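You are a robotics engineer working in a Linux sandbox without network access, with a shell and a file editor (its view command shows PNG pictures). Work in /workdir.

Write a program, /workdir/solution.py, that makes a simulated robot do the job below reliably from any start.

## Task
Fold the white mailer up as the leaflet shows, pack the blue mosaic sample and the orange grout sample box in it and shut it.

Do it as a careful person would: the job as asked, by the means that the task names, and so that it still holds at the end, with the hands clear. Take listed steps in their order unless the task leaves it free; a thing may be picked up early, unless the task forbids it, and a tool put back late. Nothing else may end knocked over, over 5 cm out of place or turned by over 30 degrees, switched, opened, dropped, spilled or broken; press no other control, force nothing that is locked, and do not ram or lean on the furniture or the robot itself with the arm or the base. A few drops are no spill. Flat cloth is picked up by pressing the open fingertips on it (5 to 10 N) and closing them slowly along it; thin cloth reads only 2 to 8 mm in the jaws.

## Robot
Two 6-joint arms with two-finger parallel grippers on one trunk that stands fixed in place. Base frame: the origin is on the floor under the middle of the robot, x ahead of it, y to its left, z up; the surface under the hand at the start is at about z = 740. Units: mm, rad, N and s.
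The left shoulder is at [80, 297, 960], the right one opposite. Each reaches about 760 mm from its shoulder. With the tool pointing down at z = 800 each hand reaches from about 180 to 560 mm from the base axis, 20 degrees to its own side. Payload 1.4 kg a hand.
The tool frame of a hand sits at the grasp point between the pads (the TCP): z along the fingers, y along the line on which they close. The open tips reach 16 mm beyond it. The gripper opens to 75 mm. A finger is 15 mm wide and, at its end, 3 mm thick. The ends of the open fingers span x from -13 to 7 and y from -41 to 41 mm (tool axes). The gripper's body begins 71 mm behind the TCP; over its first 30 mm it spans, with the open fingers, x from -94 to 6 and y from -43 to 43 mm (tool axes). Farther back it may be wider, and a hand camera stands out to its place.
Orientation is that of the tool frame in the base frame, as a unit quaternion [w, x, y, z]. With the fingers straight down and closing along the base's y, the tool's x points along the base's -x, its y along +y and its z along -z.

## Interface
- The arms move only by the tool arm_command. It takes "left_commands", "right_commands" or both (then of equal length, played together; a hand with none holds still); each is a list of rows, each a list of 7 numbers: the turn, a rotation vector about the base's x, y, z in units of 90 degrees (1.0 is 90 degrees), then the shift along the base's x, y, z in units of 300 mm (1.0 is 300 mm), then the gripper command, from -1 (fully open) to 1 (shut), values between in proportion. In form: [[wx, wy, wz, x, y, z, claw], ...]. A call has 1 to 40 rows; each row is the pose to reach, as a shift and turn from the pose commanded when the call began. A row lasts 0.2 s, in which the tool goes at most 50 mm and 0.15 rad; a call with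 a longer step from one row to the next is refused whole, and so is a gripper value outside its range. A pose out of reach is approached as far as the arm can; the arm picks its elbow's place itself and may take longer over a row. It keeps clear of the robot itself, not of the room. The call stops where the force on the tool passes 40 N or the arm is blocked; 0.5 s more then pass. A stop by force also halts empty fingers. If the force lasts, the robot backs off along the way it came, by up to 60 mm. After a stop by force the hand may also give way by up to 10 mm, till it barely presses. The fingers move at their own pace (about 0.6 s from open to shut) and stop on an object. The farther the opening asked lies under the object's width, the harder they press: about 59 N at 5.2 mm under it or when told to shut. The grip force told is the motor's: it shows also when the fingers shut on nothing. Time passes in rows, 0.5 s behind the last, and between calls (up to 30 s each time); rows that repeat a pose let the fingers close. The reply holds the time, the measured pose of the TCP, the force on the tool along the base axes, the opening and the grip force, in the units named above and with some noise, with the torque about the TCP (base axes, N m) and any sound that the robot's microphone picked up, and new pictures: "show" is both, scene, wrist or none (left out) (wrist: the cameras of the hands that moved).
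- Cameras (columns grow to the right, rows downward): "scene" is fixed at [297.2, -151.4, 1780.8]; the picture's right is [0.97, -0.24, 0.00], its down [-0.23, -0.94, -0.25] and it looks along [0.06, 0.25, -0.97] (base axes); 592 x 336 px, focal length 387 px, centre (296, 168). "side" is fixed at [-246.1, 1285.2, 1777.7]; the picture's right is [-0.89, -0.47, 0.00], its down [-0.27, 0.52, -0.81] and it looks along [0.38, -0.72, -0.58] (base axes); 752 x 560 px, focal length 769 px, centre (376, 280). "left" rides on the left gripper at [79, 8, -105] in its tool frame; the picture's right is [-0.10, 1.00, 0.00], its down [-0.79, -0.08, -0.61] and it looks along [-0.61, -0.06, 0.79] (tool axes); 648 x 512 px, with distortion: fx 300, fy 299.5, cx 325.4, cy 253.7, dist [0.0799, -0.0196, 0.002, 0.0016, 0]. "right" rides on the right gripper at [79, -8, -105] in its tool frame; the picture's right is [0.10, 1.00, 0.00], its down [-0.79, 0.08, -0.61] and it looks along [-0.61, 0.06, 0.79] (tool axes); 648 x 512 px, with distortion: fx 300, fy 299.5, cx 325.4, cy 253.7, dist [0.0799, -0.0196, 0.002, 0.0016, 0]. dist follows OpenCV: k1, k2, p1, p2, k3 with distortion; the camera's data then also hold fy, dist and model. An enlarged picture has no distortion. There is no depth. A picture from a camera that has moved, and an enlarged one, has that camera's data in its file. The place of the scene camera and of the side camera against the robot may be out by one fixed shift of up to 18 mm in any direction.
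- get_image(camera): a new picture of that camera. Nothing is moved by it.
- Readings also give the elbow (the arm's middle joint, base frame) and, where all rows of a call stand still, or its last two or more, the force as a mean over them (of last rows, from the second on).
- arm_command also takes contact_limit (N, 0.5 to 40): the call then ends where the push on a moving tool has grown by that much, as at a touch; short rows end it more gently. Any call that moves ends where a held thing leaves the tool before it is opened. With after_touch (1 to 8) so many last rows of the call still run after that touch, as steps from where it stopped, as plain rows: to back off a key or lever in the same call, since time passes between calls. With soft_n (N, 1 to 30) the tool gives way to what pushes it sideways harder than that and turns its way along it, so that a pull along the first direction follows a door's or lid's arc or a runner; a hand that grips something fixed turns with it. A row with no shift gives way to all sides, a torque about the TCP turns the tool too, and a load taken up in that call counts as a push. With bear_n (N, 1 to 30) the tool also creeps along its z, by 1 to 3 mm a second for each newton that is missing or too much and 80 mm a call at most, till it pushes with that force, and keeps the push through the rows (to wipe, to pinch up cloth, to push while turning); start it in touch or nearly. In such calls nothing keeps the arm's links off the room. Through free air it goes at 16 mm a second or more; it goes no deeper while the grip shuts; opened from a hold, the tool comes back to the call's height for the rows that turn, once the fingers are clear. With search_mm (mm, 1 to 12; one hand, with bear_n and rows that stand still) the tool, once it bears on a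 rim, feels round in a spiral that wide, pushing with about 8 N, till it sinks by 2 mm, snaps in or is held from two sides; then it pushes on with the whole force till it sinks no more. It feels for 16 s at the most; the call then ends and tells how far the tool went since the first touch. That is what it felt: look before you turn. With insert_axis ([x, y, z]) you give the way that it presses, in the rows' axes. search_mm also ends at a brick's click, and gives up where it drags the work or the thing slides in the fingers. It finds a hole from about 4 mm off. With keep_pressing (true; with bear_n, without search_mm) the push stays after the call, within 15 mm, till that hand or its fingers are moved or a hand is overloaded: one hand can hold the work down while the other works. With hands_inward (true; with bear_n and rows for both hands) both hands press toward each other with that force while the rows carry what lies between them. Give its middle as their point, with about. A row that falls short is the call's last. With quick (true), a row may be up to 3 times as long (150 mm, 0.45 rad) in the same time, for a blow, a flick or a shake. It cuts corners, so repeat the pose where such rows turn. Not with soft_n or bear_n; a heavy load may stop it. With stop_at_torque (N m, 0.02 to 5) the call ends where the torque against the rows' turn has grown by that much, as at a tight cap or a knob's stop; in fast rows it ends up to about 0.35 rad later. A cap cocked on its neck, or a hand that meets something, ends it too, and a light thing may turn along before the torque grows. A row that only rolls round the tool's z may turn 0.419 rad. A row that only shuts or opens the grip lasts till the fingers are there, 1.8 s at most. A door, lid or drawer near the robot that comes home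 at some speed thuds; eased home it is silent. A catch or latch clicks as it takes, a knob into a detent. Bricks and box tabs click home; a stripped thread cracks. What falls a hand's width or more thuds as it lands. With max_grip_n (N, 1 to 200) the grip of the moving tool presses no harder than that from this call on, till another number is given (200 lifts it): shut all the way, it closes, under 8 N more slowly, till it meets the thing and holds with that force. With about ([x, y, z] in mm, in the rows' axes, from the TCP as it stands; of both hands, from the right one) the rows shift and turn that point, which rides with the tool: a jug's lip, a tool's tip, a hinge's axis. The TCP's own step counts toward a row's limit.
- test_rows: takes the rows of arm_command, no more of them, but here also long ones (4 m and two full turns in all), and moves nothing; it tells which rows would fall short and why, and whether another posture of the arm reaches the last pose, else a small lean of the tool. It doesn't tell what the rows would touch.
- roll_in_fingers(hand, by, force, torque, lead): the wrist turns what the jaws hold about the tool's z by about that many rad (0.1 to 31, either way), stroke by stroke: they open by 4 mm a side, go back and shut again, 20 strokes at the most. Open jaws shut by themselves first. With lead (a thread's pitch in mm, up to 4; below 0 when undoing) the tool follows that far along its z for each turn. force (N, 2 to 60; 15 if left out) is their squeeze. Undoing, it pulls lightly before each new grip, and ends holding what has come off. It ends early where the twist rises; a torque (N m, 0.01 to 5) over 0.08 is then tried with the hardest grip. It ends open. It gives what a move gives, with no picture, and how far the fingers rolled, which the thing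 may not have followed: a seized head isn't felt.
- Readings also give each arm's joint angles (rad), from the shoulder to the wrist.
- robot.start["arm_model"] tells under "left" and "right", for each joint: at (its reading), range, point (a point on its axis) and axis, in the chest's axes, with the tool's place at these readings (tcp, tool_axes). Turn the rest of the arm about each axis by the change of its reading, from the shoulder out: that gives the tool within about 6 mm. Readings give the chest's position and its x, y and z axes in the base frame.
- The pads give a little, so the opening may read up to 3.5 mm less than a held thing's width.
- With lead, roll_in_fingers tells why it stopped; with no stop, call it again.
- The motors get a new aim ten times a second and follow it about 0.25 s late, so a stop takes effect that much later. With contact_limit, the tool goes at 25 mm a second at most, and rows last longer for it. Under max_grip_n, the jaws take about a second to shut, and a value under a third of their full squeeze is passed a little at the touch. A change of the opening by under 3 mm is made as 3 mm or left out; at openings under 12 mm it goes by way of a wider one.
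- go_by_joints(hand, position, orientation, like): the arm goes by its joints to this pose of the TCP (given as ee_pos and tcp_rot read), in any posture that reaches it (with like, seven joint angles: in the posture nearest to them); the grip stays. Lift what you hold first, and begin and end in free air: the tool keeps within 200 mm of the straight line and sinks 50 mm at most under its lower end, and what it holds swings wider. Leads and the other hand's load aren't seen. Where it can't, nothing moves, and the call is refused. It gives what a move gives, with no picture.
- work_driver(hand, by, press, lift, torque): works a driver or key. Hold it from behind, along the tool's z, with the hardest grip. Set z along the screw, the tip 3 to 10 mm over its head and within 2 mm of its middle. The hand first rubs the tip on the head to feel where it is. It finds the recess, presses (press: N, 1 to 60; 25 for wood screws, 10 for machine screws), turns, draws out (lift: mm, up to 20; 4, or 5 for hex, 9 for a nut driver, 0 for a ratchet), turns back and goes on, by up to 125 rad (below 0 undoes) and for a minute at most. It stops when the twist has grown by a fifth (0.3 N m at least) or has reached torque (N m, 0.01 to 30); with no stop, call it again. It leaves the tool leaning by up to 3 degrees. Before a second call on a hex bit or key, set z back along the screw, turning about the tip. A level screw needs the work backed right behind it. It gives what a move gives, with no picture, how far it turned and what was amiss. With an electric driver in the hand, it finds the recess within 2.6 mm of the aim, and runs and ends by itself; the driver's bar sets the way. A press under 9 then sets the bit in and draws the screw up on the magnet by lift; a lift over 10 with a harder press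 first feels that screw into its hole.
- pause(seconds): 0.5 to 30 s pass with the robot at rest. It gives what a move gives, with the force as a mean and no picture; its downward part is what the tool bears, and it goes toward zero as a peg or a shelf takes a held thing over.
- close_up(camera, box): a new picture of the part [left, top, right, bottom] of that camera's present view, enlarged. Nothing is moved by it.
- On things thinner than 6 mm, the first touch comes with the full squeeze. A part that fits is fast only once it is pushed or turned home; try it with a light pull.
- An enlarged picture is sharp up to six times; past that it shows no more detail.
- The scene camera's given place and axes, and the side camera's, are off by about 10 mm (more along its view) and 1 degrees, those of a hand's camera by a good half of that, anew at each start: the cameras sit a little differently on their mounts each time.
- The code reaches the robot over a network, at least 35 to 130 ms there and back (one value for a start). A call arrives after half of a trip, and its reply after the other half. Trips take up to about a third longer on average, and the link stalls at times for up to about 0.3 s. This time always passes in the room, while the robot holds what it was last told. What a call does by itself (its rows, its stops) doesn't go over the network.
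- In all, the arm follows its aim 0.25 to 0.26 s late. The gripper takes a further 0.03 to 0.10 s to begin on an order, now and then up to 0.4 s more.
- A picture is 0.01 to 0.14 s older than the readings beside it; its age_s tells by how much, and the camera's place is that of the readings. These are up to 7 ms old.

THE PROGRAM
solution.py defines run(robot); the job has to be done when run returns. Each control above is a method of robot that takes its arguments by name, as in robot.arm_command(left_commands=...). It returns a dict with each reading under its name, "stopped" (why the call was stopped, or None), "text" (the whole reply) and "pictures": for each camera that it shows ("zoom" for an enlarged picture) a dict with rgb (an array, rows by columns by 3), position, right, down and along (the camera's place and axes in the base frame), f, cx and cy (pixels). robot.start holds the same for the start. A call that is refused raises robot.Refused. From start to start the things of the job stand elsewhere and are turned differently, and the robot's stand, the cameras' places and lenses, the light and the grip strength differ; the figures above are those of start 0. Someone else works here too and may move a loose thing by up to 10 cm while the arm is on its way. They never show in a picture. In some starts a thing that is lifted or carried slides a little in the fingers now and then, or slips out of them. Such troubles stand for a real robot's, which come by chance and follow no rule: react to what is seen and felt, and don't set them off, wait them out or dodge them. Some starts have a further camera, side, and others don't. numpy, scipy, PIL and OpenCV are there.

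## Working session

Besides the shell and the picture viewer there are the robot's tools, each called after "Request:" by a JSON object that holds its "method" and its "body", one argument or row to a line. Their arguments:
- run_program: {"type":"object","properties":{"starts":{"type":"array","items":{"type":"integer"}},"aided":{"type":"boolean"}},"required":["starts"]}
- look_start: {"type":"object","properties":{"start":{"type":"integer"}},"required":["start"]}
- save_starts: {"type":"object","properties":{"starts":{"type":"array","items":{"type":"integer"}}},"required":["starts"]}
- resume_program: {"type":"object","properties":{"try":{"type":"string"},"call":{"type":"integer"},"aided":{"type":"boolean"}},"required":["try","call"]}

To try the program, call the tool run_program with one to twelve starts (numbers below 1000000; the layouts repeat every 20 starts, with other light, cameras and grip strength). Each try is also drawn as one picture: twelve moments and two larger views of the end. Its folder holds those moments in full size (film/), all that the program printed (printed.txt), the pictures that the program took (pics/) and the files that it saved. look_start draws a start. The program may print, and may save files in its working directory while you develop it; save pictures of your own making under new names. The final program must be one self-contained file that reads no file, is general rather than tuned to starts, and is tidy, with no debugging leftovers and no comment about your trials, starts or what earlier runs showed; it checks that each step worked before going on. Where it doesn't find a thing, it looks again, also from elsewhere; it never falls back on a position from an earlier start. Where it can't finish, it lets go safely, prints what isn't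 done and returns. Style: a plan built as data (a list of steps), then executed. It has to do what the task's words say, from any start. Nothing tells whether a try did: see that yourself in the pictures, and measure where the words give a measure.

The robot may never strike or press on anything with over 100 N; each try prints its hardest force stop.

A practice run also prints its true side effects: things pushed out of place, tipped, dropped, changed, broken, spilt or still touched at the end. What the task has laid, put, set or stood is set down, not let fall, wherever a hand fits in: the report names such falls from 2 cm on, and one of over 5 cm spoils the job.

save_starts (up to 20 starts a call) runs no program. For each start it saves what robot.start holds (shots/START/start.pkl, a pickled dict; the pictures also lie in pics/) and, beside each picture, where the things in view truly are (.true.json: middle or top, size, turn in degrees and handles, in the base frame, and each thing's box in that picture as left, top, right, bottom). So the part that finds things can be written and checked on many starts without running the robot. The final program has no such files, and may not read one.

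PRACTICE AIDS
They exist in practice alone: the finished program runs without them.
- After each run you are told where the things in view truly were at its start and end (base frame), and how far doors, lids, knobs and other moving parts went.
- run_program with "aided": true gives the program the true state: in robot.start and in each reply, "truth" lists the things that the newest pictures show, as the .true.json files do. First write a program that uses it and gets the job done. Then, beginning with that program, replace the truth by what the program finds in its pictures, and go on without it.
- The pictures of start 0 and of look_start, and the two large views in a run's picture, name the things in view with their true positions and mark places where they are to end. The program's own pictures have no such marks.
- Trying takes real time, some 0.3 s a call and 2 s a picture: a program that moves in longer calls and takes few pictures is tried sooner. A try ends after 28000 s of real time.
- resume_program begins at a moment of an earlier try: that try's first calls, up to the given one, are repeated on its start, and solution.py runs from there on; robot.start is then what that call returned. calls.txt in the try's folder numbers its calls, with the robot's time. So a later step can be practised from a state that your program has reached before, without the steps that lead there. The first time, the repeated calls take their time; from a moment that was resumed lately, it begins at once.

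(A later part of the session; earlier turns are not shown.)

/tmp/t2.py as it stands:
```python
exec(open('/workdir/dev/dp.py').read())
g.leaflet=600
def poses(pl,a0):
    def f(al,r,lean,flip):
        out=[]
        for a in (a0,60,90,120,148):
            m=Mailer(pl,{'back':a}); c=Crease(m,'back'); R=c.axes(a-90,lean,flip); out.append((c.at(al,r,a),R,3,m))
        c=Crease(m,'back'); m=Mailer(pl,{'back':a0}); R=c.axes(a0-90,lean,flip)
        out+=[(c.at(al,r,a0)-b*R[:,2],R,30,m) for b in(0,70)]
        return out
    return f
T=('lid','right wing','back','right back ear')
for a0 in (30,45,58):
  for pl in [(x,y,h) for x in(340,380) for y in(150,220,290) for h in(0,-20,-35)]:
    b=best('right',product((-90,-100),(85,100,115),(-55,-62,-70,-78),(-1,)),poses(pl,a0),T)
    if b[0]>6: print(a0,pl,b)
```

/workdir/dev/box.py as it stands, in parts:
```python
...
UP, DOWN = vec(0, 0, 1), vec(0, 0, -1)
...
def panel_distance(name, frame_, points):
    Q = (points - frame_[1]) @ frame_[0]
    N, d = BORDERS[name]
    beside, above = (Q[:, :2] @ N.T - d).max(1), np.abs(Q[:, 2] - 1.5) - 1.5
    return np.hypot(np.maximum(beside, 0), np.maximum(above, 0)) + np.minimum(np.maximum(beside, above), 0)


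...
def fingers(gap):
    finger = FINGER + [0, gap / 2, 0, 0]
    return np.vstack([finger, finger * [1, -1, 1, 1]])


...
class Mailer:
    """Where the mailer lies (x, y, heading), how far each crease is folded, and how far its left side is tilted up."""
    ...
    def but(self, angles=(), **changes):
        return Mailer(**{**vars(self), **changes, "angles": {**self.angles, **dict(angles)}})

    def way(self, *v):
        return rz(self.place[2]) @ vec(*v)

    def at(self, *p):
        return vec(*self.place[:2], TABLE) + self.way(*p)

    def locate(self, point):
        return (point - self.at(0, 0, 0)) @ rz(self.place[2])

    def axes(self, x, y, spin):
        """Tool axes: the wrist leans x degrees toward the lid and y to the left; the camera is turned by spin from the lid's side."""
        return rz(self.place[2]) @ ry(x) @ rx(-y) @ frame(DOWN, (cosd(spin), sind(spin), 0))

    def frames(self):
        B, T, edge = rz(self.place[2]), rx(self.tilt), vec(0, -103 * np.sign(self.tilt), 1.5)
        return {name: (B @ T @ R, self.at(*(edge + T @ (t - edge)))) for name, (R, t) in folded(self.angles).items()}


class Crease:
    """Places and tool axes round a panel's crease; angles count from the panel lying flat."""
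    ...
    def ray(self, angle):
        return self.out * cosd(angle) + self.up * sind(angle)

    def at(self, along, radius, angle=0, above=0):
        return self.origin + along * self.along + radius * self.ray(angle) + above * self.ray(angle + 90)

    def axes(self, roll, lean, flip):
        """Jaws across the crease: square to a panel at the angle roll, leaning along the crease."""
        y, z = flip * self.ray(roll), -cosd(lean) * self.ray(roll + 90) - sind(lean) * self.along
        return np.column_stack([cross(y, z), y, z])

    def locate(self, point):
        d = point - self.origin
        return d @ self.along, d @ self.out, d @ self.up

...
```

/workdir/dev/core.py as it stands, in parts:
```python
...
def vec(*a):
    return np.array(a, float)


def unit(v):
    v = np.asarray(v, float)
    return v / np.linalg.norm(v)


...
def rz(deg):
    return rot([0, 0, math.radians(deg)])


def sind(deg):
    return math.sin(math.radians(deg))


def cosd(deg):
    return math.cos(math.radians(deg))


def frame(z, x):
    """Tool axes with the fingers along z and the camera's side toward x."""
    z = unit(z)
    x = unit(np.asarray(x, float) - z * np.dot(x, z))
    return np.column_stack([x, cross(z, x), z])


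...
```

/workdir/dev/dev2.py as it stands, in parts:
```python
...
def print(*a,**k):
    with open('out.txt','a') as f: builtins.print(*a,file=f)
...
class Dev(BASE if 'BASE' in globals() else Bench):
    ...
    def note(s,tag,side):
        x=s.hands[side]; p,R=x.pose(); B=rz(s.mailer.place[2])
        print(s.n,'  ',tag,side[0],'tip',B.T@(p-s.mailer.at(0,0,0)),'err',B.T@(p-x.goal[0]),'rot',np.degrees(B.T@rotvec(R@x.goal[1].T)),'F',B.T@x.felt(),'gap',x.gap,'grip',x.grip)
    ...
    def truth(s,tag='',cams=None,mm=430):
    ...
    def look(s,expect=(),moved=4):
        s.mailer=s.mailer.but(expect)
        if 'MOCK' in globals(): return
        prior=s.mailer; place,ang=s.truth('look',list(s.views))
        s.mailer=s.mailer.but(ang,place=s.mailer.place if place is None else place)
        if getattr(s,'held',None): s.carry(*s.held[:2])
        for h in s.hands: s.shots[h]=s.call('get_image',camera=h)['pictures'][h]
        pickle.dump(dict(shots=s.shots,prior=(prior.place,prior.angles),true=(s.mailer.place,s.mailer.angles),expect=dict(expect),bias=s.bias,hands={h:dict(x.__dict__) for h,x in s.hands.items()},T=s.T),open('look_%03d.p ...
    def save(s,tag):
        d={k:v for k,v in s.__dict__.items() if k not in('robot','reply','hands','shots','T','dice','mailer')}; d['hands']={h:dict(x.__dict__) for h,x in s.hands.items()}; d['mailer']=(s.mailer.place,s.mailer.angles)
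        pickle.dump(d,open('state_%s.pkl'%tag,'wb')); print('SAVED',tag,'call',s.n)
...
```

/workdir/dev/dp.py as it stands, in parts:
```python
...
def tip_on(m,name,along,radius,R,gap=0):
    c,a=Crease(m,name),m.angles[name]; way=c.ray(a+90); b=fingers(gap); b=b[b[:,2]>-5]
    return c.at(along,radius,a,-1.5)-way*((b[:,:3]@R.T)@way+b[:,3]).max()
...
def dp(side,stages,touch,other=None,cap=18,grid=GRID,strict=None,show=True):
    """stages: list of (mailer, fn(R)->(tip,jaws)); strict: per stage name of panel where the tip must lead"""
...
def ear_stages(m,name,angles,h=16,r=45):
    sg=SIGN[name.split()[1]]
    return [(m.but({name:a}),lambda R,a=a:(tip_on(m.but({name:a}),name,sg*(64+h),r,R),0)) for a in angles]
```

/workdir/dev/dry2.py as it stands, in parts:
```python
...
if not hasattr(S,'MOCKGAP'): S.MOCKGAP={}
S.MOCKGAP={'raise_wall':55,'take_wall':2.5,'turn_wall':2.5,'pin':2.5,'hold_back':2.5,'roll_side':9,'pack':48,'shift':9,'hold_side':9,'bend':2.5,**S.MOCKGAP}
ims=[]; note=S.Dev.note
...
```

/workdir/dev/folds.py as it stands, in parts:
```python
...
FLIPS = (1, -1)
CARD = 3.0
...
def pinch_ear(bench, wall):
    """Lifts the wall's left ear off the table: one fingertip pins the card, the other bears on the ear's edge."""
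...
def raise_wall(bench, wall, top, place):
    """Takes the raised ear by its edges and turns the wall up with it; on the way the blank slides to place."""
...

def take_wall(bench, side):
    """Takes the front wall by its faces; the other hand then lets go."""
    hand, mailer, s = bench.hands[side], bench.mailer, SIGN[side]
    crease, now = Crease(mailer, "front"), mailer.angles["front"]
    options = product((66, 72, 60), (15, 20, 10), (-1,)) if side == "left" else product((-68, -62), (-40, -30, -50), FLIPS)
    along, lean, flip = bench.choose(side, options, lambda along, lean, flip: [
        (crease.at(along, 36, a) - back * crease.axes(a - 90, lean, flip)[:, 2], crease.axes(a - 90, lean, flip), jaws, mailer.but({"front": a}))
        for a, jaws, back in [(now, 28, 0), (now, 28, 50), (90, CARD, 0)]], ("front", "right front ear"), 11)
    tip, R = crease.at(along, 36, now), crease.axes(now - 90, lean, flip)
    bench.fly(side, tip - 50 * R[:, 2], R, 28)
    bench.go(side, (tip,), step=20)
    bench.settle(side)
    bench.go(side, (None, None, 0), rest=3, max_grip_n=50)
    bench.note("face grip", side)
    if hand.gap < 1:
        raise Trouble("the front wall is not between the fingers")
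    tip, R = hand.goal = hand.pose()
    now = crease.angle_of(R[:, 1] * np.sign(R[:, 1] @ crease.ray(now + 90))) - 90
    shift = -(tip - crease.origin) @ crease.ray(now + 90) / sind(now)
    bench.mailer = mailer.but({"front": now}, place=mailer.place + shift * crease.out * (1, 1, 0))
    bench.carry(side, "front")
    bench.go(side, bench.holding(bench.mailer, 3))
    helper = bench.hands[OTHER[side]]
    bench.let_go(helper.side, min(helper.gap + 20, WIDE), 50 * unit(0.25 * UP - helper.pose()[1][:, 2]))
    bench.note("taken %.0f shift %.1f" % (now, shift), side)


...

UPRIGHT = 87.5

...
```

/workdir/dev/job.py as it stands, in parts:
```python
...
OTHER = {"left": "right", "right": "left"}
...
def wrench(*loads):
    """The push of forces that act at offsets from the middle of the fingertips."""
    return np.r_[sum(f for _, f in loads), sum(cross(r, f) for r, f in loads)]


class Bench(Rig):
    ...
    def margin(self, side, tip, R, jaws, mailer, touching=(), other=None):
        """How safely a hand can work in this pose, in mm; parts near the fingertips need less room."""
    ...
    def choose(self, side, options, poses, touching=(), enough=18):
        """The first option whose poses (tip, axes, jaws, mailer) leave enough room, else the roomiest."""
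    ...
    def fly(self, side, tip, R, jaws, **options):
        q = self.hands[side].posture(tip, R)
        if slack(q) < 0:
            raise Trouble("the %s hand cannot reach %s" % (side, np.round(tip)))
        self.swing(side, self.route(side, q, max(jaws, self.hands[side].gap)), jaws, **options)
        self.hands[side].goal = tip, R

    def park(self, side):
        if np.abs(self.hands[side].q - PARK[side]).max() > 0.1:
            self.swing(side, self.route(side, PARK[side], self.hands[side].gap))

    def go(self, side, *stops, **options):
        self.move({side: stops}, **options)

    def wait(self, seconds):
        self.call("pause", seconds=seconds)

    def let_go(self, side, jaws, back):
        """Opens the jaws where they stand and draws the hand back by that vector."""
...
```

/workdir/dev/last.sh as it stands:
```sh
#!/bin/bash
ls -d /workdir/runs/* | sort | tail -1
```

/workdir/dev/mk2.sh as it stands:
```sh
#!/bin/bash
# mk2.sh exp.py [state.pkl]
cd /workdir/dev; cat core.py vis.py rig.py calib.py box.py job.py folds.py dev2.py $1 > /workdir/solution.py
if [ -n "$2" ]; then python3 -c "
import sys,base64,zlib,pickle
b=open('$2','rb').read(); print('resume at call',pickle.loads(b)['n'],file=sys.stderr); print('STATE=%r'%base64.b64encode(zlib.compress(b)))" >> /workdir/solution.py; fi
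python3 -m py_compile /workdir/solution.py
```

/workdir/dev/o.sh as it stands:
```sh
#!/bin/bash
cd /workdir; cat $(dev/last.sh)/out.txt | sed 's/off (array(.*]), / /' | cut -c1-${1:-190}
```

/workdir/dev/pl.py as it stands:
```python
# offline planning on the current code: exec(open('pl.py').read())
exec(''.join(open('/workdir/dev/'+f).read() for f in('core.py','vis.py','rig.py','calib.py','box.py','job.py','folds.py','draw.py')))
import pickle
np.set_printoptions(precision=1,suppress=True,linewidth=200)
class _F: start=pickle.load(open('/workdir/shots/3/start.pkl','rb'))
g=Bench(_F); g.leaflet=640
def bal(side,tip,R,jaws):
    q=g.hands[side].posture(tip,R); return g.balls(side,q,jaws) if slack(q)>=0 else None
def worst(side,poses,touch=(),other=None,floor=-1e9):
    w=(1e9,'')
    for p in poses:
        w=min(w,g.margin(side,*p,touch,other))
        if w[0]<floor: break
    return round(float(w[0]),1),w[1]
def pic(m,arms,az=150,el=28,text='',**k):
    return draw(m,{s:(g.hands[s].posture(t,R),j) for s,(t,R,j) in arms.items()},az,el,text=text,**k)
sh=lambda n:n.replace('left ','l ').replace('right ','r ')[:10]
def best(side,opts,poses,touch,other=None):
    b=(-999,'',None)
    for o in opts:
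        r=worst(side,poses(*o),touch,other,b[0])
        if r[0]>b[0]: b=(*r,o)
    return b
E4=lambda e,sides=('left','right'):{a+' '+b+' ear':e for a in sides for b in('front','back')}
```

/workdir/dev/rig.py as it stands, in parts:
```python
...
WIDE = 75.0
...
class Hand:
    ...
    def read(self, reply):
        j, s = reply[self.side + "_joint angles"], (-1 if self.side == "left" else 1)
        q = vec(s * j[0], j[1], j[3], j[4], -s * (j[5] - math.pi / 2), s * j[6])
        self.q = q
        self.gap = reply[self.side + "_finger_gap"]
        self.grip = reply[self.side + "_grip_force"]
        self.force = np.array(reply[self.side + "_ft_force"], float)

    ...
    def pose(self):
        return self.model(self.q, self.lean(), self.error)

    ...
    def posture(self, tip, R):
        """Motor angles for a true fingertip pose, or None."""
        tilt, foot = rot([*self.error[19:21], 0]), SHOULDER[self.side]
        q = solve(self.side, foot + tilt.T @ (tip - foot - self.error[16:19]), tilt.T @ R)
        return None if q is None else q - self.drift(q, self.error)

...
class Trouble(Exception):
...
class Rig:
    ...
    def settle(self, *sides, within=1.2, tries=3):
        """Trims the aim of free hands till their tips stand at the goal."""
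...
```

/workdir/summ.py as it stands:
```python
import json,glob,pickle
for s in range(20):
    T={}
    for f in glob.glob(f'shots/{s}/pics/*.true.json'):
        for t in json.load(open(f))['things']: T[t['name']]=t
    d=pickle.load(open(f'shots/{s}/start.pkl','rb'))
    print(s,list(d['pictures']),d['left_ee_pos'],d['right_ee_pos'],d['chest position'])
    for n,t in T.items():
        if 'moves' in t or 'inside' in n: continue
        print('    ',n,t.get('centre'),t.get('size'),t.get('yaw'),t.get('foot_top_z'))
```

```bash
cd /workdir/dev; cat >> /tmp/t2.py <<'E'
E
python3 - <<'E'
exec(open('/tmp/t2.py').read().split('for a0 in')[0])
for pl in((380,290,0),(380,220,-20),(340,220,-35)):
  for o in((-90,100,-62,-1),(-90,100,-70,-1),(-90,115,-78,-1)):
    print(pl,o,[ (lambda v:(round(v[0]),sh(v[1])))(g.margin('right',*p,T)) for p in poses(pl,45)(*o)])
    print('    ',[None if (q:=g.hands['right'].posture(*p[:2])) is None else np.round(np.degrees(q)).astype(int).tolist() for p in poses(pl,45)(*o)[::2]])
E
```

```text
(380, 290, 0) (-90, 100, -62, -1) [(-200, 'reach'), (-200, 'reach'), (5, 'r wing'), (4, 'r wing'), (4, 'r wing'), (-200, 'reach'), (-200, 'reach')]
     [None, [43, 55, 72, 0, 40, -26], [62, 55, 115, -67, 4, -62], None]
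(380, 290, 0) (-90, 100, -70, -1) [(-200, 'reach'), (-105, 'reach'), (7, 'r wing'), (6, 'r wing'), (6, 'r wing'), (-200, 'reach'), (-200, 'reach')]
     [None, [42, 55, 80, -18, 45, -21], [59, 58, 115, -74, 14, -62], None]
(380, 290, 0) (-90, 115, -78, -1) [(-200, 'reach'), (16, 'r wing'), (16, 'r wing'), (16, 'r wing'), (13, 'reach'), (-200, 'reach'), (-2, 'reach')]
     [None, [41, 55, 86, -34, 48, -13], [57, 59, 117, -80, 23, -61], [26, 84, 33, -3, 71, 21]]
(380, 220, -20) (-90, 100, -62, -1) [(5, 'r wing'), (5, 'r wing'), (5, 'r wing'), (5, 'r wing'), (-33, 'trunk'), (5, 'r wing'), (43, 'reach')]
     [[27, 58, 82, -13, 58, 15], [43, 34, 114, -28, 24, -13], [71, 52, 126, -73, -24, -54], [20, 51, 89, -3, 63, 5]]
(380, 220, -20) (-90, 100, -70, -1) [(7, 'r wing'), (7, 'r wing'), (7, 'r wing'), (7, 'r wing'), (-41, 'trunk'), (7, 'r wing'), (35, 'table')]
     [[27, 58, 93, -37, 55, 26], [42, 36, 120, -45, 26, -10], [68, 55, 129, -84, -15, -56], [19, 50, 103, -33, 62, 20]]
(380, 220, -20) (-90, 115, -78, -1) [(14, 'table'), (16, 'r wing'), (16, 'r wing'), (16, 'r wing'), (-108, 'reach'), (14, 'table'), (24, 'table')]
     [[26, 58, 98, -54, 52, 35], [41, 38, 124, -59, 28, -6], [67, 57, 131, -93, -7, -57], [19, 51, 110, -56, 59, 32]]
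(340, 220, -35) (-90, 100, -62, -1) [(5, 'r wing'), (5, 'r wing'), (5, 'r wing'), (5, 'r wing'), (-63, 'trunk'), (5, 'r wing'), (57, 'r wing')]
     [[32, 43, 122, -50, 41, 31], [56, 26, 129, -38, -1, 1], [84, 53, 115, -56, -51, -42], [24, 32, 133, -47, 48, 26]]
(340, 220, -35) (-90, 100, -70, -1) [(7, 'r wing'), (7, 'r wing'), (7, 'r wing'), (-6, 'trunk'), (-75, 'trunk'), (7, 'r wing'), (31, 'reach')]
     [[33, 46, 127, -67, 35, 37], [56, 29, 135, -55, -1, 1], [83, 55, 121, -72, -44, -49], [25, 37, 141, -70, 42, 34]]
(340, 220, -35) (-90, 115, -78, -1) [(14, 'reach'), (16, 'r wing'), (16, 'r wing'), (-14, 'trunk'), (-75, 'trunk'), (14, 'reach'), (-101, 'reach')]
     [[33, 48, 131, -80, 30, 41], [56, 31, 139, -70, -1, 0], [83, 57, 124, -84, -38, -53], [26, 43, 145, -88, 37, 39]]
```

```bash
cd /workdir/dev; cat > /tmp/t2.py <<'E'
exec(open('/workdir/dev/dp.py').read())
g.leaflet=600
T=('lid','right wing','back','right back ear')
def rng(pl,al,r,lean):
    ok=[]
    for a in range(25,151,5):
        m=Mailer(pl,{'back':a}); c=Crease(m,'back'); R=c.axes(a-90,lean,-1)
        v=g.margin('right',c.at(al,r,a),R,3,m,T)[0]
        if v>=11: ok.append(a)
    return '%3d-%3d'%(ok[0],ok[-1]) if ok else '       '
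for o in((-100,100,-62),(-100,110,-72),(-95,120,-78)):
  print(o)
  for h in (0,-15,-30):
    for x in (340,370,400,430): print(h,x,' | '.join(rng((x,y,h),*o) for y in(100,150,200,250,300)))
E
python3 /tmp/t2.py
```

```text
(-100, 100, -62)
0 340 125-135 | 125-135 | 125-135 | 125-140 | 125-140
0 370 130-135 | 130-140 | 130-140 | 130-145 | 130-145
0 400 135-140 | 135-140 | 135-145 | 135-150 | 135-150
0 430 135-140 | 135-145 | 135-150 | 135-150 | 135-150
-15 340 115-125 | 115-125 | 115-125 | 115-125 | 115-125
-15 370 120-130 | 120-135 | 120-135 | 120-135 | 120-135
-15 400 125-135 | 125-135 | 125-140 | 125-140 | 125-140
-15 430 130-135 | 130-140 | 130-145 | 130-145 | 130-145
-30 340 100-120 | 100-120 | 100-120 | 100-120 | 100-120
-30 370 110-120 | 110-120 | 110-120 | 110-120 | 110-120
-30 400 115-130 | 120-130 | 120-130 | 120-130 | 120-130
-30 430 125-135 | 125-135 | 125-135 | 125-135 | 125-135
(-100, 110, -72)
0 340  40-125 |  40-130 |  40-135 |  45-135 |  55-135
0 370  50-130 |  45-130 |  50-135 |  55-140 |  65-145
0 400  55-135 |  55-135 |  60-140 |  65-145 |  70-150
0 430  65-140 |  65-140 |  70-145 |  75-150 |  80-150
-15 340  35-115 |  35-120 |  35-125 |  35-125 |  35-125
-15 370  35-120 |  35-125 |  35-130 |  35-130 |  35-130
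-15 400  35-125 |  35-130 |  35-135 |  35-135 |  35-135
-15 430  40-130 |  40-130 |  40-140 |  40-145 |  45-145
-30 340  35-115 |  35-115 |  35-115 |  35-115 |  35-115
-30 370  35-115 |  35-120 |  35-120 |  35-120 |  35-120
-30 400  35-120 |  35-125 |  35-125 |  35-125 |  35-125
-30 430  35-125 |  35-130 |  35-130 |  35-135 |  35-135
(-95, 120, -78)
0 340  40-120 |  40-125 |  40-125 |  40-135 |  50-135
0 370  40-125 |  40-125 |  40-130 |  50-135 |  60-145
0 400  50-130 |  45-130 |  50-135 |  60-140 |  70-150
0 430  60-135 |  60-135 |  60-140 |  70-145 |  80-150
-15 340  40-110 |  40-110 |  40-120 |  40-125 |  40-125
-15 370  40-115 |  40-115 |  40-125 |  40-130 |  40-130
-15 400  40-115 |  40-120 |  40-130 |  40-135 |  40-135
-15 430  40-120 |  40-125 |  40-130 |  40-140 |  40-150
-30 340  40- 95 |  40-105 |  40-110 |  40-110 |  40-110
-30 370  40-100 |  40-110 |  40-120 |  40-120 |  40-120
-30 400  40-110 |  40-115 |  40-125 |  40-125 |  40-125
-30 430  40-115 |  40-120 |  40-130 |  40-130 |  40-130
```

```bash
cd /workdir/dev; cat > /tmp/t3.py <<'E'
exec(open('/workdir/dev/dp.py').read())
g.leaflet=600
for pl in((400,220,-12),(385,200,-15)):
  m=Mailer(pl,{'back':35,'left back ear':17})
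  # pin orientation: constant over wall angles
  def pinp(X,Y,x,y,sp):
    return [(m.at(X,Y,3),m.axes(x,y,sp),60,m.but({'back':a})) for a in(30,60,90,120,135,148)]
  for Y in(120,135,150,190):
    print('pin',Y,best('left',product((-30,0,30),(Y,),(-30,-15,0),(30,45,55),(90,270)),pinp,('left outer','left top','left inner')))
  ob=bal('left',m.at(0,150,3),m.axes(0,45,270),60)
  for a0 in(60,70):
    for Y in(-80,-50):
      A=[a0,85,100,115,130,148]
      print(pl,a0,Y,end=' '); dp('right',[(m.but({'back':a}),lambda R,a=a:(tip_on(m.but({'back':a}),'back',Y,50,R),0)) for a in A],('back','lid','right wing','right back ear'),ob,strict=['lid']*6)
E
python3 /tmp/t3.py
```

```text
pin 120 (-6.4, 'left wing', (-30, 120, 0, 30, 270))
pin 135 (-2.3, 'left wing', (-30, 135, 0, 30, 270))
pin 150 (1.9, 'left wing', (-30, 150, 0, 30, 270))
pin 190 (5.5, 'table', (-30, 190, 0, 30, 270))
(400, 220, -12) 60 -80 45,-75,225:11table | 45,-60,225:24 | 30,-60,225:23 | 30,-60,225:33 | 30,-60,225:31 | 30,-60,225:24
(400, 220, -12) 60 -50 30,-60,180:-1r wing | 45,-60,225:23 | 45,-60,225:32 | 30,-60,225:31 | 30,-60,225:29 | 30,-60,225:22
(400, 220, -12) 70 -80 60,-60,247:15r wing | 60,-60,247:30 | 30,-60,225:23 | 30,-60,225:33 | 30,-60,225:31 | 30,-60,225:24
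(400, 220, -12) 70 -50 45,-60,225:6r wing | 45,-60,225:23 | 45,-60,225:32 | 30,-60,225:31 | 30,-60,225:29 | 30,-60,225:22
pin 120 (-6.4, 'left wing', (-30, 120, 0, 30, 270))
pin 135 (-2.3, 'left wing', (-30, 135, 0, 30, 270))
pin 150 (2.0, 'left wing', (-30, 150, 0, 30, 270))
pin 190 (5.5, 'table', (-30, 190, 0, 30, 270))
(385, 200, -15) 60 -80 45,-75,225:11table | 45,-60,225:24 | 45,-45,225:25 | 45,-45,225:38 | 45,-45,225:37 | 45,-45,225:26
(385, 200, -15) 60 -50 60,-60,247:1r wing | 60,-60,247:27 | 60,-60,247:26 | 30,-60,225:31 | 30,-60,225:29 | 30,-60,225:22
(385, 200, -15) 70 -80 60,-60,247:15r wing | 60,-60,247:30 | 30,-60,225:23 | 30,-60,225:33 | 30,-60,225:31 | 30,-60,225:25
(385, 200, -15) 70 -50 60,-60,247:13r wing | 60,-60,247:27 | 60,-60,247:26 | 30,-60,225:31 | 30,-60,225:29 | 30,-60,225:22
```

```bash
cd /workdir/dev; cat > /tmp/t4.py <<'E'
exec(open('/workdir/dev/dp.py').read())
from scipy.optimize import minimize
g.leaflet=600
T=('back','lid','right wing','right back ear')
def val(pl,a,Y,r,p):
    m=Mailer(pl,{'back':a}); R=rz(pl[2])@frame((-sind(p[0])*cosd(p[1]),cosd(p[0])*cosd(p[1]),-sind(p[1])),(0,0,1)); R=R@rz(p[2])
    tip=tip_on(m,'back',Y,r,R); v,w=g.margin('right',tip,R,0,m,T)
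    b=fingers(0); fr=m.frames()
    pen=[(panel_distance(n,fr[n],tip+b[:,:3]@R.T)-b[:,3]).min() for n in T[2:]]
    return min(v,14+3*min(pen)),v,w,np.round(pen,1)
for pl in((400,220,-12),(390,220,-25),(390,250,-35)):
  for a in(30,37,44,52):
    for r in(55,90,120):
        best_=None
        for p in product((10,30,50),(10,25),(-100,-45,0,45,100)):
            v=val(pl,a,-82,r,p)[0]
            if best_ is None or v>best_[0]: best_=(v,p)
        s=minimize(lambda p:-val(pl,a,-82,r,p)[0],best_[1],method='Nelder-Mead',options=dict(initial_simplex=np.array(best_[1])+np.vstack([np.zeros(3),np.diag([10,8,20])]),maxfev=150))
        v=val(pl,a,-82,r,s.x); print(pl,a,r,'%.0f'%v[0],s.x,v[2],v[3])
E
python3 /tmp/t4.py
```

```text
(400, 220, -12) 30 55 30 [-71.1  56.7  57.3] reach [5.2 9. ]
(400, 220, -12) 30 90 -4 [ -6.6  15.5 112.5] right back ear [-5.9  6.3]
(400, 220, -12) 30 120 -9 [  6.   13.6 108.1] leaflet [-7.6 29.7]
(400, 220, -12) 37 55 30 [-76.3  50.9  55.2] floor [5.3 9.4]
(400, 220, -12) 37 90 23 [-84.5  26.1  99. ] reach [ 2.9 12.6]
(400, 220, -12) 37 120 -4 [ 11.3  10.5 -54. ] leaflet [-5.9 53.7]
(400, 220, -12) 44 55 6 [  8.6  11.  -90.3] right wing [-1.1 -2.5]
(400, 220, -12) 44 90 21 [-77.2  41.1  98.6] reach [ 2.4 20.9]
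(400, 220, -12) 44 120 10 [ 16.9  14.3 -53.4] leaflet [-1.5 54.4]
(400, 220, -12) 52 55 10 [  8.3   9.5 -90.4] table [ 1.3 -1.4]
(400, 220, -12) 52 90 10 [ 21.9   9.  -72.1] leaflet [ 1.3 24.1]
(400, 220, -12) 52 120 18 [ 19.9  10.4 -51.2] table [ 1.4 55.2]
(390, 220, -25) 30 55 33 [-75.1  34.9  90.6] floor [6.3 8.5]
(390, 220, -25) 30 90 -4 [ -6.6  15.5 112.5] right back ear [-5.9  6.3]
(390, 220, -25) 30 120 -9 [  6.   13.6 108.1] right wing [-7.6 29.7]
(390, 220, -25) 37 55 18 [-26.3  82.2  61.5] reach [1.3 8.2]
(390, 220, -25) 37 90 -2 [ 41.   25.3 -41.2] reach [-2.2 25.7]
(390, 220, -25) 37 120 12 [ 36.2  20.  -49.7] table [-0.7 55. ]
(390, 220, -25) 44 55 6 [  8.7  10.8 -90.3] right wing [-1.  -2.5]
(390, 220, -25) 44 90 14 [ 38.9  -0.  -99.3] table [ 2.2 23.4]
(390, 220, -25) 44 120 20 [ 38.2  10.7 -65.8] table [ 2.2 54.7]
(390, 220, -25) 52 55 10 [  8.4   9.4 -90.3] right wing [ 1.4 -1.3]
(390, 220, -25) 52 90 18 [ 41.8  25.8 -38.4] table [ 1.9 26.7]
(390, 220, -25) 52 120 24 [ 39.6  13.2 -55. ] reach [ 3.2 55.7]
(390, 250, -35) 30 55 22 [-30.2  70.1 104.4] reach [2.6 6. ]
(390, 250, -35) 30 90 2 [ 57.3   3.6 -94.4] table [ 2. 25.]
(390, 250, -35) 30 120 17 [ 46.2   4.4 -90.3] table [ 1.3 54.1]
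(390, 250, -35) 37 55 1 [ 58.9   9.2 -99.1] right wing [2.7 6.7]
(390, 250, -35) 37 90 1 [ 54.2  23.4 -49. ] right wing [ 1.4 26.2]
(390, 250, -35) 37 120 16 [ 49.9  24.8 -38.3] lid [ 1.  56.1]
(390, 250, -35) 44 55 9 [  58.8   10.1 -103. ] table [3.4 7.3]
(390, 250, -35) 44 90 10 [ 54.6  25.7 -42.4] table [ 3.  26.7]
(390, 250, -35) 44 120 23 [ 46.1   7.  -73.2] reach [ 2.9 54.7]
(390, 250, -35) 52 55 19 [ 57.   13.7 -90.3] table [3.7 8.3]
(390, 250, -35) 52 90 22 [ 55.5  30.6 -28.4] right wing [ 2.8 27.2]
(390, 250, -35) 52 120 26 [ 52.3  15.2 -59.3] reach [ 4.1 56.1]
```

```bash
cd /workdir/dev; cat > /tmp/t2.py <<'E'
exec(open('/workdir/dev/dp.py').read())
g.leaflet=600
T=('lid','right wing','back','right back ear')
def poses(pl,al,r,lean):
    out=[]
    for a in(150,58,100):
        m=Mailer(pl,{'back':a}); c=Crease(m,'back'); R=c.axes(a-90,lean,-1); out.append((c.at(al,r,a),R,3,m))
        if a==58: out.append((c.at(al,r,a)-60*R[:,2],R,30,m))
    return out
res=[]
for pl in product((390,410,430,450),(180,220,260,300),(0,-10,-20,-30)):
    b=best('right',product((-100,-108),(90,100,110,120),(-66,-72,-78)),lambda *o:poses(pl,*o),T); res.append((b,pl))
for b,pl in sorted(res,key=lambda t:-t[0][0])[:22]: print(pl,b)
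E
python3 /tmp/t2.py
```

```text
(430, 300, -10) (19.3, 'reach', (-108, 110, -72))
(430, 260, -10) (18.7, 'right wing', (-108, 100, -66))
(450, 260, -10) (15.8, 'reach', (-108, 110, -72))
(450, 260, -20) (14.8, 'table', (-100, 100, -72))
(450, 300, -20) (14.8, 'table', (-100, 100, -72))
(410, 300, -10) (14.3, 'trunk', (-100, 100, -72))
(450, 220, -10) (13.9, 'reach', (-108, 100, -66))
(450, 300, -10) (13.2, 'reach', (-108, 120, -78))
(430, 220, -10) (11.3, 'trunk', (-100, 110, -66))
(450, 220, -20) (11.0, 'right wing', (-100, 90, -66))
(410, 260, -10) (10.9, 'right wing', (-100, 90, -66))
(390, 260, 0) (9.6, 'table', (-100, 90, -72))
(390, 300, 0) (8.6, 'reach', (-108, 110, -78))
(410, 220, -10) (7.9, 'trunk', (-100, 90, -66))
(410, 260, 0) (6.5, 'table', (-100, 100, -78))
(450, 180, -10) (6.1, 'reach', (-100, 90, -66))
(450, 180, -20) (6.1, 'reach', (-100, 90, -66))
(390, 300, -10) (5.5, 'trunk', (-100, 100, -78))
(430, 300, -20) (5.5, 'trunk', (-100, 100, -78))
(410, 220, 0) (5.3, 'reach', (-100, 90, -72))
(430, 260, -20) (4.3, 'trunk', (-100, 90, -72))
(430, 220, 0) (3.7, 'reach', (-100, 100, -78))
```

```bash
cd /workdir/dev
python3 - <<'E'
s=open('folds.py').read()
s=s[:s.index('UPRIGHT = 87.5')]
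new='''def pin_floor(bench):
    """Holds the floor down with the left hand's fingertips."""
    side, mailer = "left", bench.mailer
    spot = mailer.at(-25, 10, CARD)
    option = bench.choose(side, product((-25, -15, -35), (15, 30), (180, 225)), lambda *option: [
        (spot, mailer.axes(*option), 0, mailer.but({"back": a})) for a in (mailer.angles["back"], 108)], ("floor",))
    bench.fly(side, spot + 40 * UP, mailer.axes(*option), 0)
    bench.go(side, (spot + 5 * UP,), (spot, None, None, 15 * DOWN), step=20)


def bend_back_wall(bench):
    """Takes the lid by its wing and bends the back wall so far over that it stands upright by itself afterwards."""
    side, hand, now = "right", bench.hands["right"], bench.mailer.angles["back"]
    crease = Crease(bench.mailer, "back")
    along, radius, lean = bench.choose(side, [(-106, 103, -69), (-108, 100, -66), (-108, 110, -72), (-100, 100, -72)], lambda along, radius, lean: [
        (crease.at(along, radius, a), crease.axes(a - 90, lean, -1), CARD, bench.mailer.but({"back": a})) for a in (now, 149)],
        ("lid", "right wing"), 14)
    tip, R = crease.at(along, radius, now), crease.axes(now - 90, lean, -1)
    bench.fly(side, tip - 62 * R[:, 2], R, 34)
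    bench.go(side, (tip,), step=20)
    bench.settle(side)
    bench.go(side, (None, None, 0), rest=3, max_grip_n=200)
    bench.note("wing grip", side)
    bench.truth("gripped", ["scene"])
    if hand.gap < 1:
        raise Trouble("the wing is not between the fingers")
    along, *way = crease.locate(hand.pose()[0])
    radius = math.hypot(*way)
    bench.let_go("left", WIDE, 50 * unit(0.25 * UP - bench.hands["left"].pose()[1][:, 2]))
    pin_floor(bench)
    bench.look(moved=15)
    crease = Crease(bench.mailer, "back")

    def stop(angle, torque, lid=0):
        hinge, across = crease.at(-90, 63, angle), torque / 63
        tip = crease.at(along, 63, angle) + (radius - 63) * crease.ray(angle + lid)
        down = np.interp(angle, (70, 95, 110, 130, 150), (1, 6, 2 * across, 0.9 * across, 0.45 * across))
        return tip, crease.axes(angle + lid - 90, lean, -1), None, wrench((hinge - tip, across * crease.ray(angle + 90) - down * crease.ray(angle)))

    def bending(angle):
        return 1.75 * angle + 75 + 38 * max(0, angle - 136)

    for a in (62, 75, 90, 104):
        bench.go(side, stop(a, bending(a)), step=10, turn=4)
        bench.note("bend %d" % a, side); bench.truth("", ["scene"])
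    bench.let_go("left", 0, bench.mailer.way(-50, 130, 60))
    bench.park("left")
    for a in (115, 127, 138, 144, 149):
        bench.go(side, stop(a, bending(a)), step=10, turn=4)
        bench.note("bend %d" % a, side); bench.truth("", ["scene"])
    bench.wait(6)
    bench.truth("held", ["scene"])
    bench.go(side, *[stop(a, 4.4 * (a - 88), -5 * (a < 95)) for a in range(140, 89, -10)], step=10, turn=4)
    bench.note("back", side); bench.truth("", ["scene"])
    bench.let_go(side, 30, -62 * hand.pose()[1][:, 2])
    bench.look({"back": 87, "lid": -4})


'''
s=s.replace('def take_wall(',new+'def take_wall(')
open('folds.py','w').write(s.rstrip()+'\n')
E
cat > x1.py <<'E'
def exp(g):
    g.park('right')
    pinch_ear(g,'back'); raise_wall(g,'back',56,vec(438,275,-12)); g.save('a')
    bend_back_wall(g); g.save('b')
E
sed -i "s/'bend':2.5/'bend_back_wall':2.5/" dry2.py
./mk2.sh x1.py && python3 dry2.py 0 1 2 3 4 5 6 7 8 9 ; python3 ../summ.py 2>/dev/null | head -22 || true
```

```text
0 0s 38 19 21 19 []
1 1s 39 19 21 19 []
2 1s 39 19 21 19 []
3 0s 34 19 21 19 []
4 0s 39 19 21 19 []
5 0s 38 19 21 19 []
6 0s 36 19 21 19 []
7 0s 40 19 21 19 []
8 0s 37 19 21 19 []
9 0s 34 19 21 19 []
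```

```bash
cd /workdir/dev; ./mk2.sh x1.py ../runs/042_start3/state_cal.pkl
```

```text
resume at call 22
```

Request:
{"method": "resume_program", "body": {
  "try": "042_start3",
  "call": 22,
  "aided": true
}}

```text
start 3: the program ran to its end; ended at 174 s after 88 calls; force stops 0; side effects: none; picture: runs/054_start3/film.png
truly, at the start (base frame, mm): white mailer middle [397.0, 145.0, 741.0], turned -91.0 degrees; blue mosaic sample middle [439.0, -185.0, 760.0], turned -83.0 degrees; white mailer inside top [401.0, 145.0, 743.0], turned -91.0 degrees; orange grout sample box middle [528.0, -176.0, 761.0], turned -88.0 degrees; white mailer front wall middle [302.0, 147.0, 741.0], turned to 0.0 degrees (shut 90.0, open 0.0); white mailer left front ear middle [305.0, 275.0, 741.0], turned to -0.0 degrees (shut 90.0, open 0.0); white mailer left outer wall middle [400.0, 280.0, 741.0], turned to 0.0 degrees (shut 90.0, open 0.0); white mailer left wall top middle [400.0, 314.0, 741.0], turned to 0.0 degrees (shut 90.0, open 0.0); white mailer back wall middle [493.0, 143.0, 741.0], turned to -0.0 degrees (shut 90.0, open 0.0); white mailer left back ear middle [494.0, 271.0, 741.0], turned to 0.0 degrees (shut 90.0, open 0.0); white mailer right front ear middle [300.0, 18.0, 741.0], turned to -0.0 degrees (shut 90.0, open 0.0); white mailer left inner wall middle [401.0, 349.0, 741.0], turned to 0.0 degrees (shut 90.0, open 0.0); white mailer right outer wall middle [394.0, 10.0, 741.0], turned to 0.0 degrees (shut 90.0, open 0.0); blue work shorts middle [514.0, -368.0, 772.0], its own corners (two of the hem, then the upper outer ends) [[554.0, -320.0, 741.0], [444.0, -340.0, 741.0], [427.0, -317.0, 766.0], [557.0, -277.0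, 745.0]], the middle of its top edge [429.0, -360.0, 785.0], 20% lying open; white mailer right wall top middle [393.0, -25.0, 741.0], turned to 0.0 degrees (shut 90.0, open 0.0); white mailer right back ear middle [489.0, 14.0, 741.0], turned to 0.0 degrees (shut 90.0, open 0.0)
truly, at the end (base frame, mm): white mailer middle [428.0, 273.0, 741.0], turned -101.0 degrees; blue mosaic sample middle [439.0, -185.0, 760.0], turned -83.0 degrees; white mailer inside top [432.0, 273.0, 743.0], turned -101.0 degrees; orange grout sample box middle [528.0, -176.0, 761.0], turned -88.0 degrees; white mailer right lid wing middle [476.0, 146.0, 868.0], turned to 1.2 degrees (shut 90.0, open 0.0); white mailer right back ear middle [476.0, 134.0, 771.0], turned to -18.1 degrees (shut 90.0, open 0.0); white mailer right wall top middle [395.0, 107.0, 742.0], turned to 0.4 degrees (shut 90.0, open 0.0); white mailer right inner wall middle [388.0, 73.0, 743.0], turned to 0.0 degrees (shut 90.0, open 0.0); white mailer right outer wall middle [402.0, 141.0, 742.0], turned to 0.5 degrees (shut 90.0, open 0.0); white mailer lid middle [499.0, 259.0, 867.0], turned to -1.5 degrees (shut 90.0, open 0.0); white mailer tuck flap middle [506.0, 258.0, 957.0], turned to -0.0 degrees (shut 90.0, open 0.0); white mailer back wall middle [492.0, 261.0, 773.0], turned to 87.0 degrees (shut 90.0, open 0.0); white mailer right front ear middle [310.0, 166.0, 743.0], turned to 1.3 degrees (shut 90.0, open 0.0); white mailer front wall middle [334.0, 292.0, 742.0], turned to 1.2 degrees (shut 90.0, open 0.0); sample board middle [484.0, -181.0, 746.0], turned -85.0 degrees; white mailer left lid wing middle [521.0, 373.0, 868.0], turned to 0.1 degrees (shut 90.0, open 0.0)
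truly, parts that move: white mailer front wall turns from 90 (shut) to 0 (open) degrees: 0 at the start, 0 to 1.3 on the way, 1.2 at the end; white mailer left front ear turns from 90 (shut) to 0 (open) degrees: -0 at the start, -0 to 1 on the way, 1 at the end; white mailer left outer wall turns from 90 (shut) to 0 (open) degrees: 0 at the start, -1.1 to 1 on the way, -1.1 at the end; white mailer left wall top turns from 90 (shut) to 0 (open) degrees: 0 at the start, 0 to 0.8 on the way, 0.8 at the end; white mailer back wall turns from 90 (shut) to 0 (open) degrees: -0 at the start, -0.3 to 151.4 on the way, 87 at the end; white mailer left back ear turns from 90 (shut) to 0 (open) degrees: 0 at the start, -39.6 to 38.6 on the way, -17.8 at the end; white mailer right front ear turns from 90 (shut) to 0 (open) degrees: -0 at the start, -0 to 1.3 on the way, 1.3 at the end; white mailer left inner wall turns from 90 (shut) to 0 (open) degrees: 0 at the start, 0 to 0.1 on the way, 0.1 at the end
```

```bash
cd /workdir/dev; ./o.sh 170
```

```text
   choose left 32 ('table', (0, 1))
38    squeeze l tip [ 90.3 128.8   2.6] err [-0.3 -2.1 -0.2] rot [-0.2  0.1  0. ] F [  0.2  -2.2 -22.5] gap 62.1 grip 14.4
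39    rolled l tip [ 90.4 123.   23.1] err [ 0.1 -0.5  1.8] rot [-0.1  0.   0.1] F [  1.   -5.3 -17.1] gap 60.2 grip 2.9
44 t=0 look box [397.5 151.4   0.2]  742.0, 0) LBE=17.3
   choose left 21 ('table', (-10, -1))
55    edge grip l tip [ 96.4 126.8   4.9] err [-0.1 -0.2 -0.3] rot [ 0.1  0.3 -0. ] F [-0.1  0.1 -3.6] gap 54.9 grip 46.7
60    raised l tip [141.8 229.4  30. ] err [-2.2 -1.6 -1.1] rot [ 0.1  0.4 -0.6] F [ 1.1 -0.1 -0.4] gap 54.9 grip 46.1
62 t=0 look box [437.5 275.4 -13.9]  742.0, 0) B=58.3 LBE=17.8
SAVED a call 64
   choose right 19 ('trunk', (-106, 103, -69))
70    wing grip r tip [ 114.9 -106.1   90.2] err [-3.3 -0.1  1.1] rot [-0.1  0.5  0.8] F [0.8 1.  0.7] gap 1.9 grip 58.9
71 t=0 gripped box [437.5 275.4 -13.7]  742.0, 0) B=58.2 LBE=17.4
   choose left 22 ('lid', (-35, 15, 225))
77 t=0 look box [432.5 276.4 -12.9]  741.0, 0) B=54.5 LBE=17.6 L=4.0
80    bend 62 r tip [ 111.3 -106.2   92.2] err [-0.7 -0.1  0.4] rot [0.1 0.5 0.4] F [-2.9  1.5 -0.2] gap 1.9 grip 58.9
81 t=0  box [432.5 276.4 -13. ]  741.0, 0) B=59.3 LBE=17.6 L=2.3
82    bend 75 r tip [  89.8 -106.6  100.7] err [-0.7 -0.4  0.4] rot [-0.2  0.4  0.2] F [-3.6  1.4 -1.6] gap 1.9 grip 59.3
83 t=0  box [432.5 276.4 -13. ]  741.0, 0) B=72.0 LBE=17.6 L=2.6
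84    bend 90 r tip [  62.8 -106.   106.6] err [-1.2  0.2  2.8] rot [-0.1  0.2  0. ] F [-3.7  0.7 -5.3] gap 1.9 grip 58.9
85 t=0  box [432.5 276.4 -13. ]  741.0, 0) B=87.7 LBE=17.6
86    bend 104 r tip [  41.4 -105.9  104.7] err [2.1 0.2 4. ] rot [ 0.  -0.4 -1. ] F [-3.3 -1.7 -7.2] gap 1.9 grip 59.0
87 t=0  box [432.5 276.4 -13. ]  742.0, 0) B=97.3 LBE=17.4 L=6.9
91    bend 115 r tip [  19.9 -107.1   99.2] err [-0.8 -0.9  5. ] rot [ 0.7  0.1 -0. ] F [ -0.1   2.5 -11.3] gap 2.1 grip 58.9
92 t=0  box [431.5 277.4 -12.9]  744.0, 1) B=111.9 LBE=17.1 L=2.7
93    bend 127 r tip [  -7.2 -104.4   82.9] err [-9.7  1.7 -0.3] rot [-0.1  0.3  1.2] F [ 0.1  0.4 -7.9] gap 2.1 grip 59.0
94 t=0  box [430.5 278.4 -12.1]  743.0, 1) B=131.6 LBE=5.1 L=-5.1
95    bend 138 r tip [ -15.  -104.6   74.2] err [-3.   1.5  4.3] rot [ 0.4 -0.1  0.2] F [-1.3 -1.3 -7.9] gap 2.1 grip 59.1
96 t=0  box [430.5 278.4 -12.1]  743.0, 1) B=136.8 RBE=-2.7
97    bend 144 r tip [ -21.5 -103.1   69. ] err [-2.8  3.1  7.4] rot [ 1.2 -0.5  0.4] F [ -0.7   0.9 -13.8] gap 2.1 grip 59.0
98 t=0  box [429.5 278.4 -11.5]  742.0, 0) B=141.1 LBE=-8.2 L=3.2 RBE=-8.5
99    bend 149 r tip [ -26.8 -104.5   60.6] err [-3.1  1.7  6.4] rot [ 1.5 -0.3  0. ] F [  0.7   4.8 -18.8] gap 2.2 grip 59.3
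100 t=0  box [430.5 278.4 -11.6]  741.0, 0) B=144.9 LBE=-17.6 L=4.3 RBE=-17.0 RW=2.5
102 t=0 held box [430.5 278.4 -11.4]  741.0, 0) B=151.4 LBE=-39.6 L=-2.3 RBE=-39.6
103    back r tip [  66.6 -104.   105.4] err [-0.8  2.2  1.8] rot [ 0.4 -0.6  0.1] F [-0.8 -3.1 -4.1] gap 1.9 grip 58.8
104 t=0  box [428.5 278.4 -10.2]  744.0, 1) B=87.1 LBE=-17.8 RBE=-18.1 RW=2.7
108 t=0 look box [428.5 278.4 -10. ]  741.0, 0) B=87.0 RBE=-18.1
SAVED b call 110
```

```bash
cd /workdir/dev
cat > /tmp/t5.py <<'E'
exec(open('/workdir/dev/dp.py').read())
import sys
g.leaflet=600
A=[-18,25,55,85,110,130,150]
ROLL=[(70,75,26,44),(56,75,4.5,38),(40,68,4.5,38),(25,61,4.5,38),(12,54,4.5,37),(0,46,3,32),(0,22,3,26)]
def holder(o,m):
    c=Crease(m,'front'); opts=product((66,72,60),(15,20,10,30,40),(-1,1)) if o=='left' else product((-68,-62),(-40,-30,-50),FLIPS)
    b=best(o,opts,lambda al,le,fl:[(c.at(al,36,88),c.axes(-2,le,fl),3,m)],('front','right front ear')); al,le,fl=b[2]
    return b,bal(o,c.at(al,36,88),c.axes(-2,le,fl),3)
for side,pls in(('left',[(395,205,0),(400,170,0),(410,205,-10),(400,205,10)]),('right',[(370,270,0),(390,240,0),(390,205,0),(390,240,-12)])):
 for pl in pls:
  m=Mailer(pl,{'front':88,'back':87,'lid':-2})
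  if side=='right': m=m.but({**E4(90,('left',)),'left outer':90,'left top':90,'left inner':90})
  b,ob=holder(OTHER[side],m); print(side,pl,'holder',b)
  n=side+' back ear'; dp(side,ear_stages(m,n,A),(n,),ob,strict=[None,n,n,n,n,n,n])
  m=m.but({n:90}); n=side+' front ear'; dp(side,ear_stages(m,n,A,30),(n,),ob)
  m=m.but({n:90}); c=Crease(m,side+' outer'); parts=[side+' '+k for k in('outer','top','inner','front ear','back ear')]
  def poses(X,lean,flip):
    out=[(c.at(X,155,0,30),c.axes(-56,lean,flip),0,m),(c.at(X,112,0,9),c.axes(-56,lean,flip),0,m)]
    return out+[(c.at(X,u,0,z)-c.ray(-p)*gap/2,c.axes(-p,lean,flip),gap,m.but(dict.fromkeys(parts,90))) for p,gap,u,z in ROLL[1:]]
  b=best(side,product((0,-10),(-20,-27,-34),FLIPS),poses,parts,ob); print('   roll',b,[round(g.margin(side,*p,parts,ob)[0]) for p in poses(*b[2])])
E
python3 /tmp/t5.py
```

```text
left (395, 205, 0) holder (44.3, 'front', (-68, -30, 1))
-15,30,247:27 | 0,30,247:22 | -15,30,247:27 | -15,30,247:28 | -15,30,247:21 | -30,30,247:19 | -45,30,247:18l front ea
15,30,270:33 | 15,30,270:35 | 15,30,270:33 | 15,30,270:33 | 15,30,270:23 | 15,30,270:21 | 15,30,270:21
   roll (19.3, 'table', (-10, -27, 1)) [37, 19, 34, 34, 33, 30, 30, 30]
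left (400, 170, 0) holder (44.3, 'front', (-68, -30, 1))
-15,30,247:27 | 0,30,247:22 | -15,30,247:27 | -15,30,247:28 | -15,30,247:21 | -30,30,247:19 | -45,30,247:18l front ea
15,30,270:33 | 15,30,270:35 | 15,30,270:33 | 15,30,270:33 | 15,30,270:23 | 15,30,270:21 | 15,30,270:21
   roll (19.2, 'table', (-10, -27, 1)) [40, 19, 34, 34, 33, 30, 30, 30]
left (410, 205, -10) holder (44.3, 'front', (-68, -30, 1))
-15,30,247:26 | 0,30,247:22 | -15,30,247:27 | -15,30,247:27 | -15,30,247:21 | -30,30,247:19 | -45,30,247:18l front ea
15,30,270:33 | 15,30,270:25 | 15,30,270:22 | 15,30,270:25 | 15,30,270:23 | 15,30,270:20 | 15,30,270:21
   roll (15.9, 'table', (0, -34, 1)) [23, 16, 37, 37, 36, 33, 33, 29]
left (400, 205, 10) holder (44.2, 'front', (-68, -30, 1))
-15,30,247:27 | 0,30,247:22 | -15,30,247:27 | -15,30,247:28 | -15,30,247:21 | -30,30,247:19 | -45,30,247:18l front ea
15,30,270:33 | 15,30,270:36 | 15,30,270:33 | 15,30,270:33 | 15,30,270:24 | 15,30,270:21 | 15,30,270:21
   roll (18.0, 'lid', (0, -27, 1)) [36, 19, 22, 22, 21, 19, 19, 18]
right (370, 270, 0) holder (41.0, 'reach', (60, 10, -1))
-15,-45,157:34 | -15,-45,157:26 | -45,-45,135:24 | -45,-45,135:24 | -45,-45,135:24 | -45,-45,135:17r front ea | -45,-30,112:9other arm
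0,-45,247:45 | 0,-45,247:46 | 0,-45,247:33 | 0,-45,247:21 | 0,-45,247:21 | 0,-45,247:26 | 0,-45,247:14other arm
   roll (1.6, 'other arm', (-10, -34, -1)) [17, 16, 17, 17, 17, 6, 2, 14]
right (390, 240, 0) holder (41.6, 'left inner', (60, 10, -1))
-15,-45,157:34 | -15,-45,157:26 | -45,-45,135:24 | -45,-45,135:24 | -45,-45,135:24 | -45,-45,135:17r front ea | -45,-30,112:9other arm
-15,-30,225:32 | -15,-30,225:43 | -15,-30,225:40 | -15,-30,225:30 | -15,-30,225:28 | -15,-30,202:23 | -15,-30,202:16front
   roll (1.5, 'other arm', (-10, -34, -1)) [34, 16, 37, 37, 18, 6, 1, 14]
right (390, 205, 0) holder (41.6, 'left inner', (60, 10, -1))
-15,-45,157:34 | -15,-45,157:26 | -45,-45,135:24 | -45,-45,135:24 | -45,-45,135:24 | -45,-45,135:17r front ea | -45,-30,112:9other arm
-15,-30,225:32 | -15,-30,225:43 | -15,-30,225:40 | -15,-30,225:30 | -15,-30,225:28 | -15,-30,202:23 | -15,-30,202:16front
   roll (-2.1, 'other arm', (0, -20, -1)) [42, 21, 8, 8, 7, 4, -2, 4]
right (390, 240, -12) holder (26.7, 'reach', (60, 10, -1))
-15,-45,157:34 | -15,-45,157:26 | -45,-45,135:24 | -45,-45,135:24 | -45,-45,135:24 | -45,-45,135:17r front ea | -45,-30,112:9reach
0,-45,247:22 | 0,-45,247:46 | 0,-45,247:33 | 0,-45,247:21 | 0,-45,247:21 | 0,-45,247:26 | 0,-45,247:14other arm
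   roll (-15.6, 'reach', (0, -27, -1)) [-10, -1, 22, 22, 21, 14, -16, 12]
```

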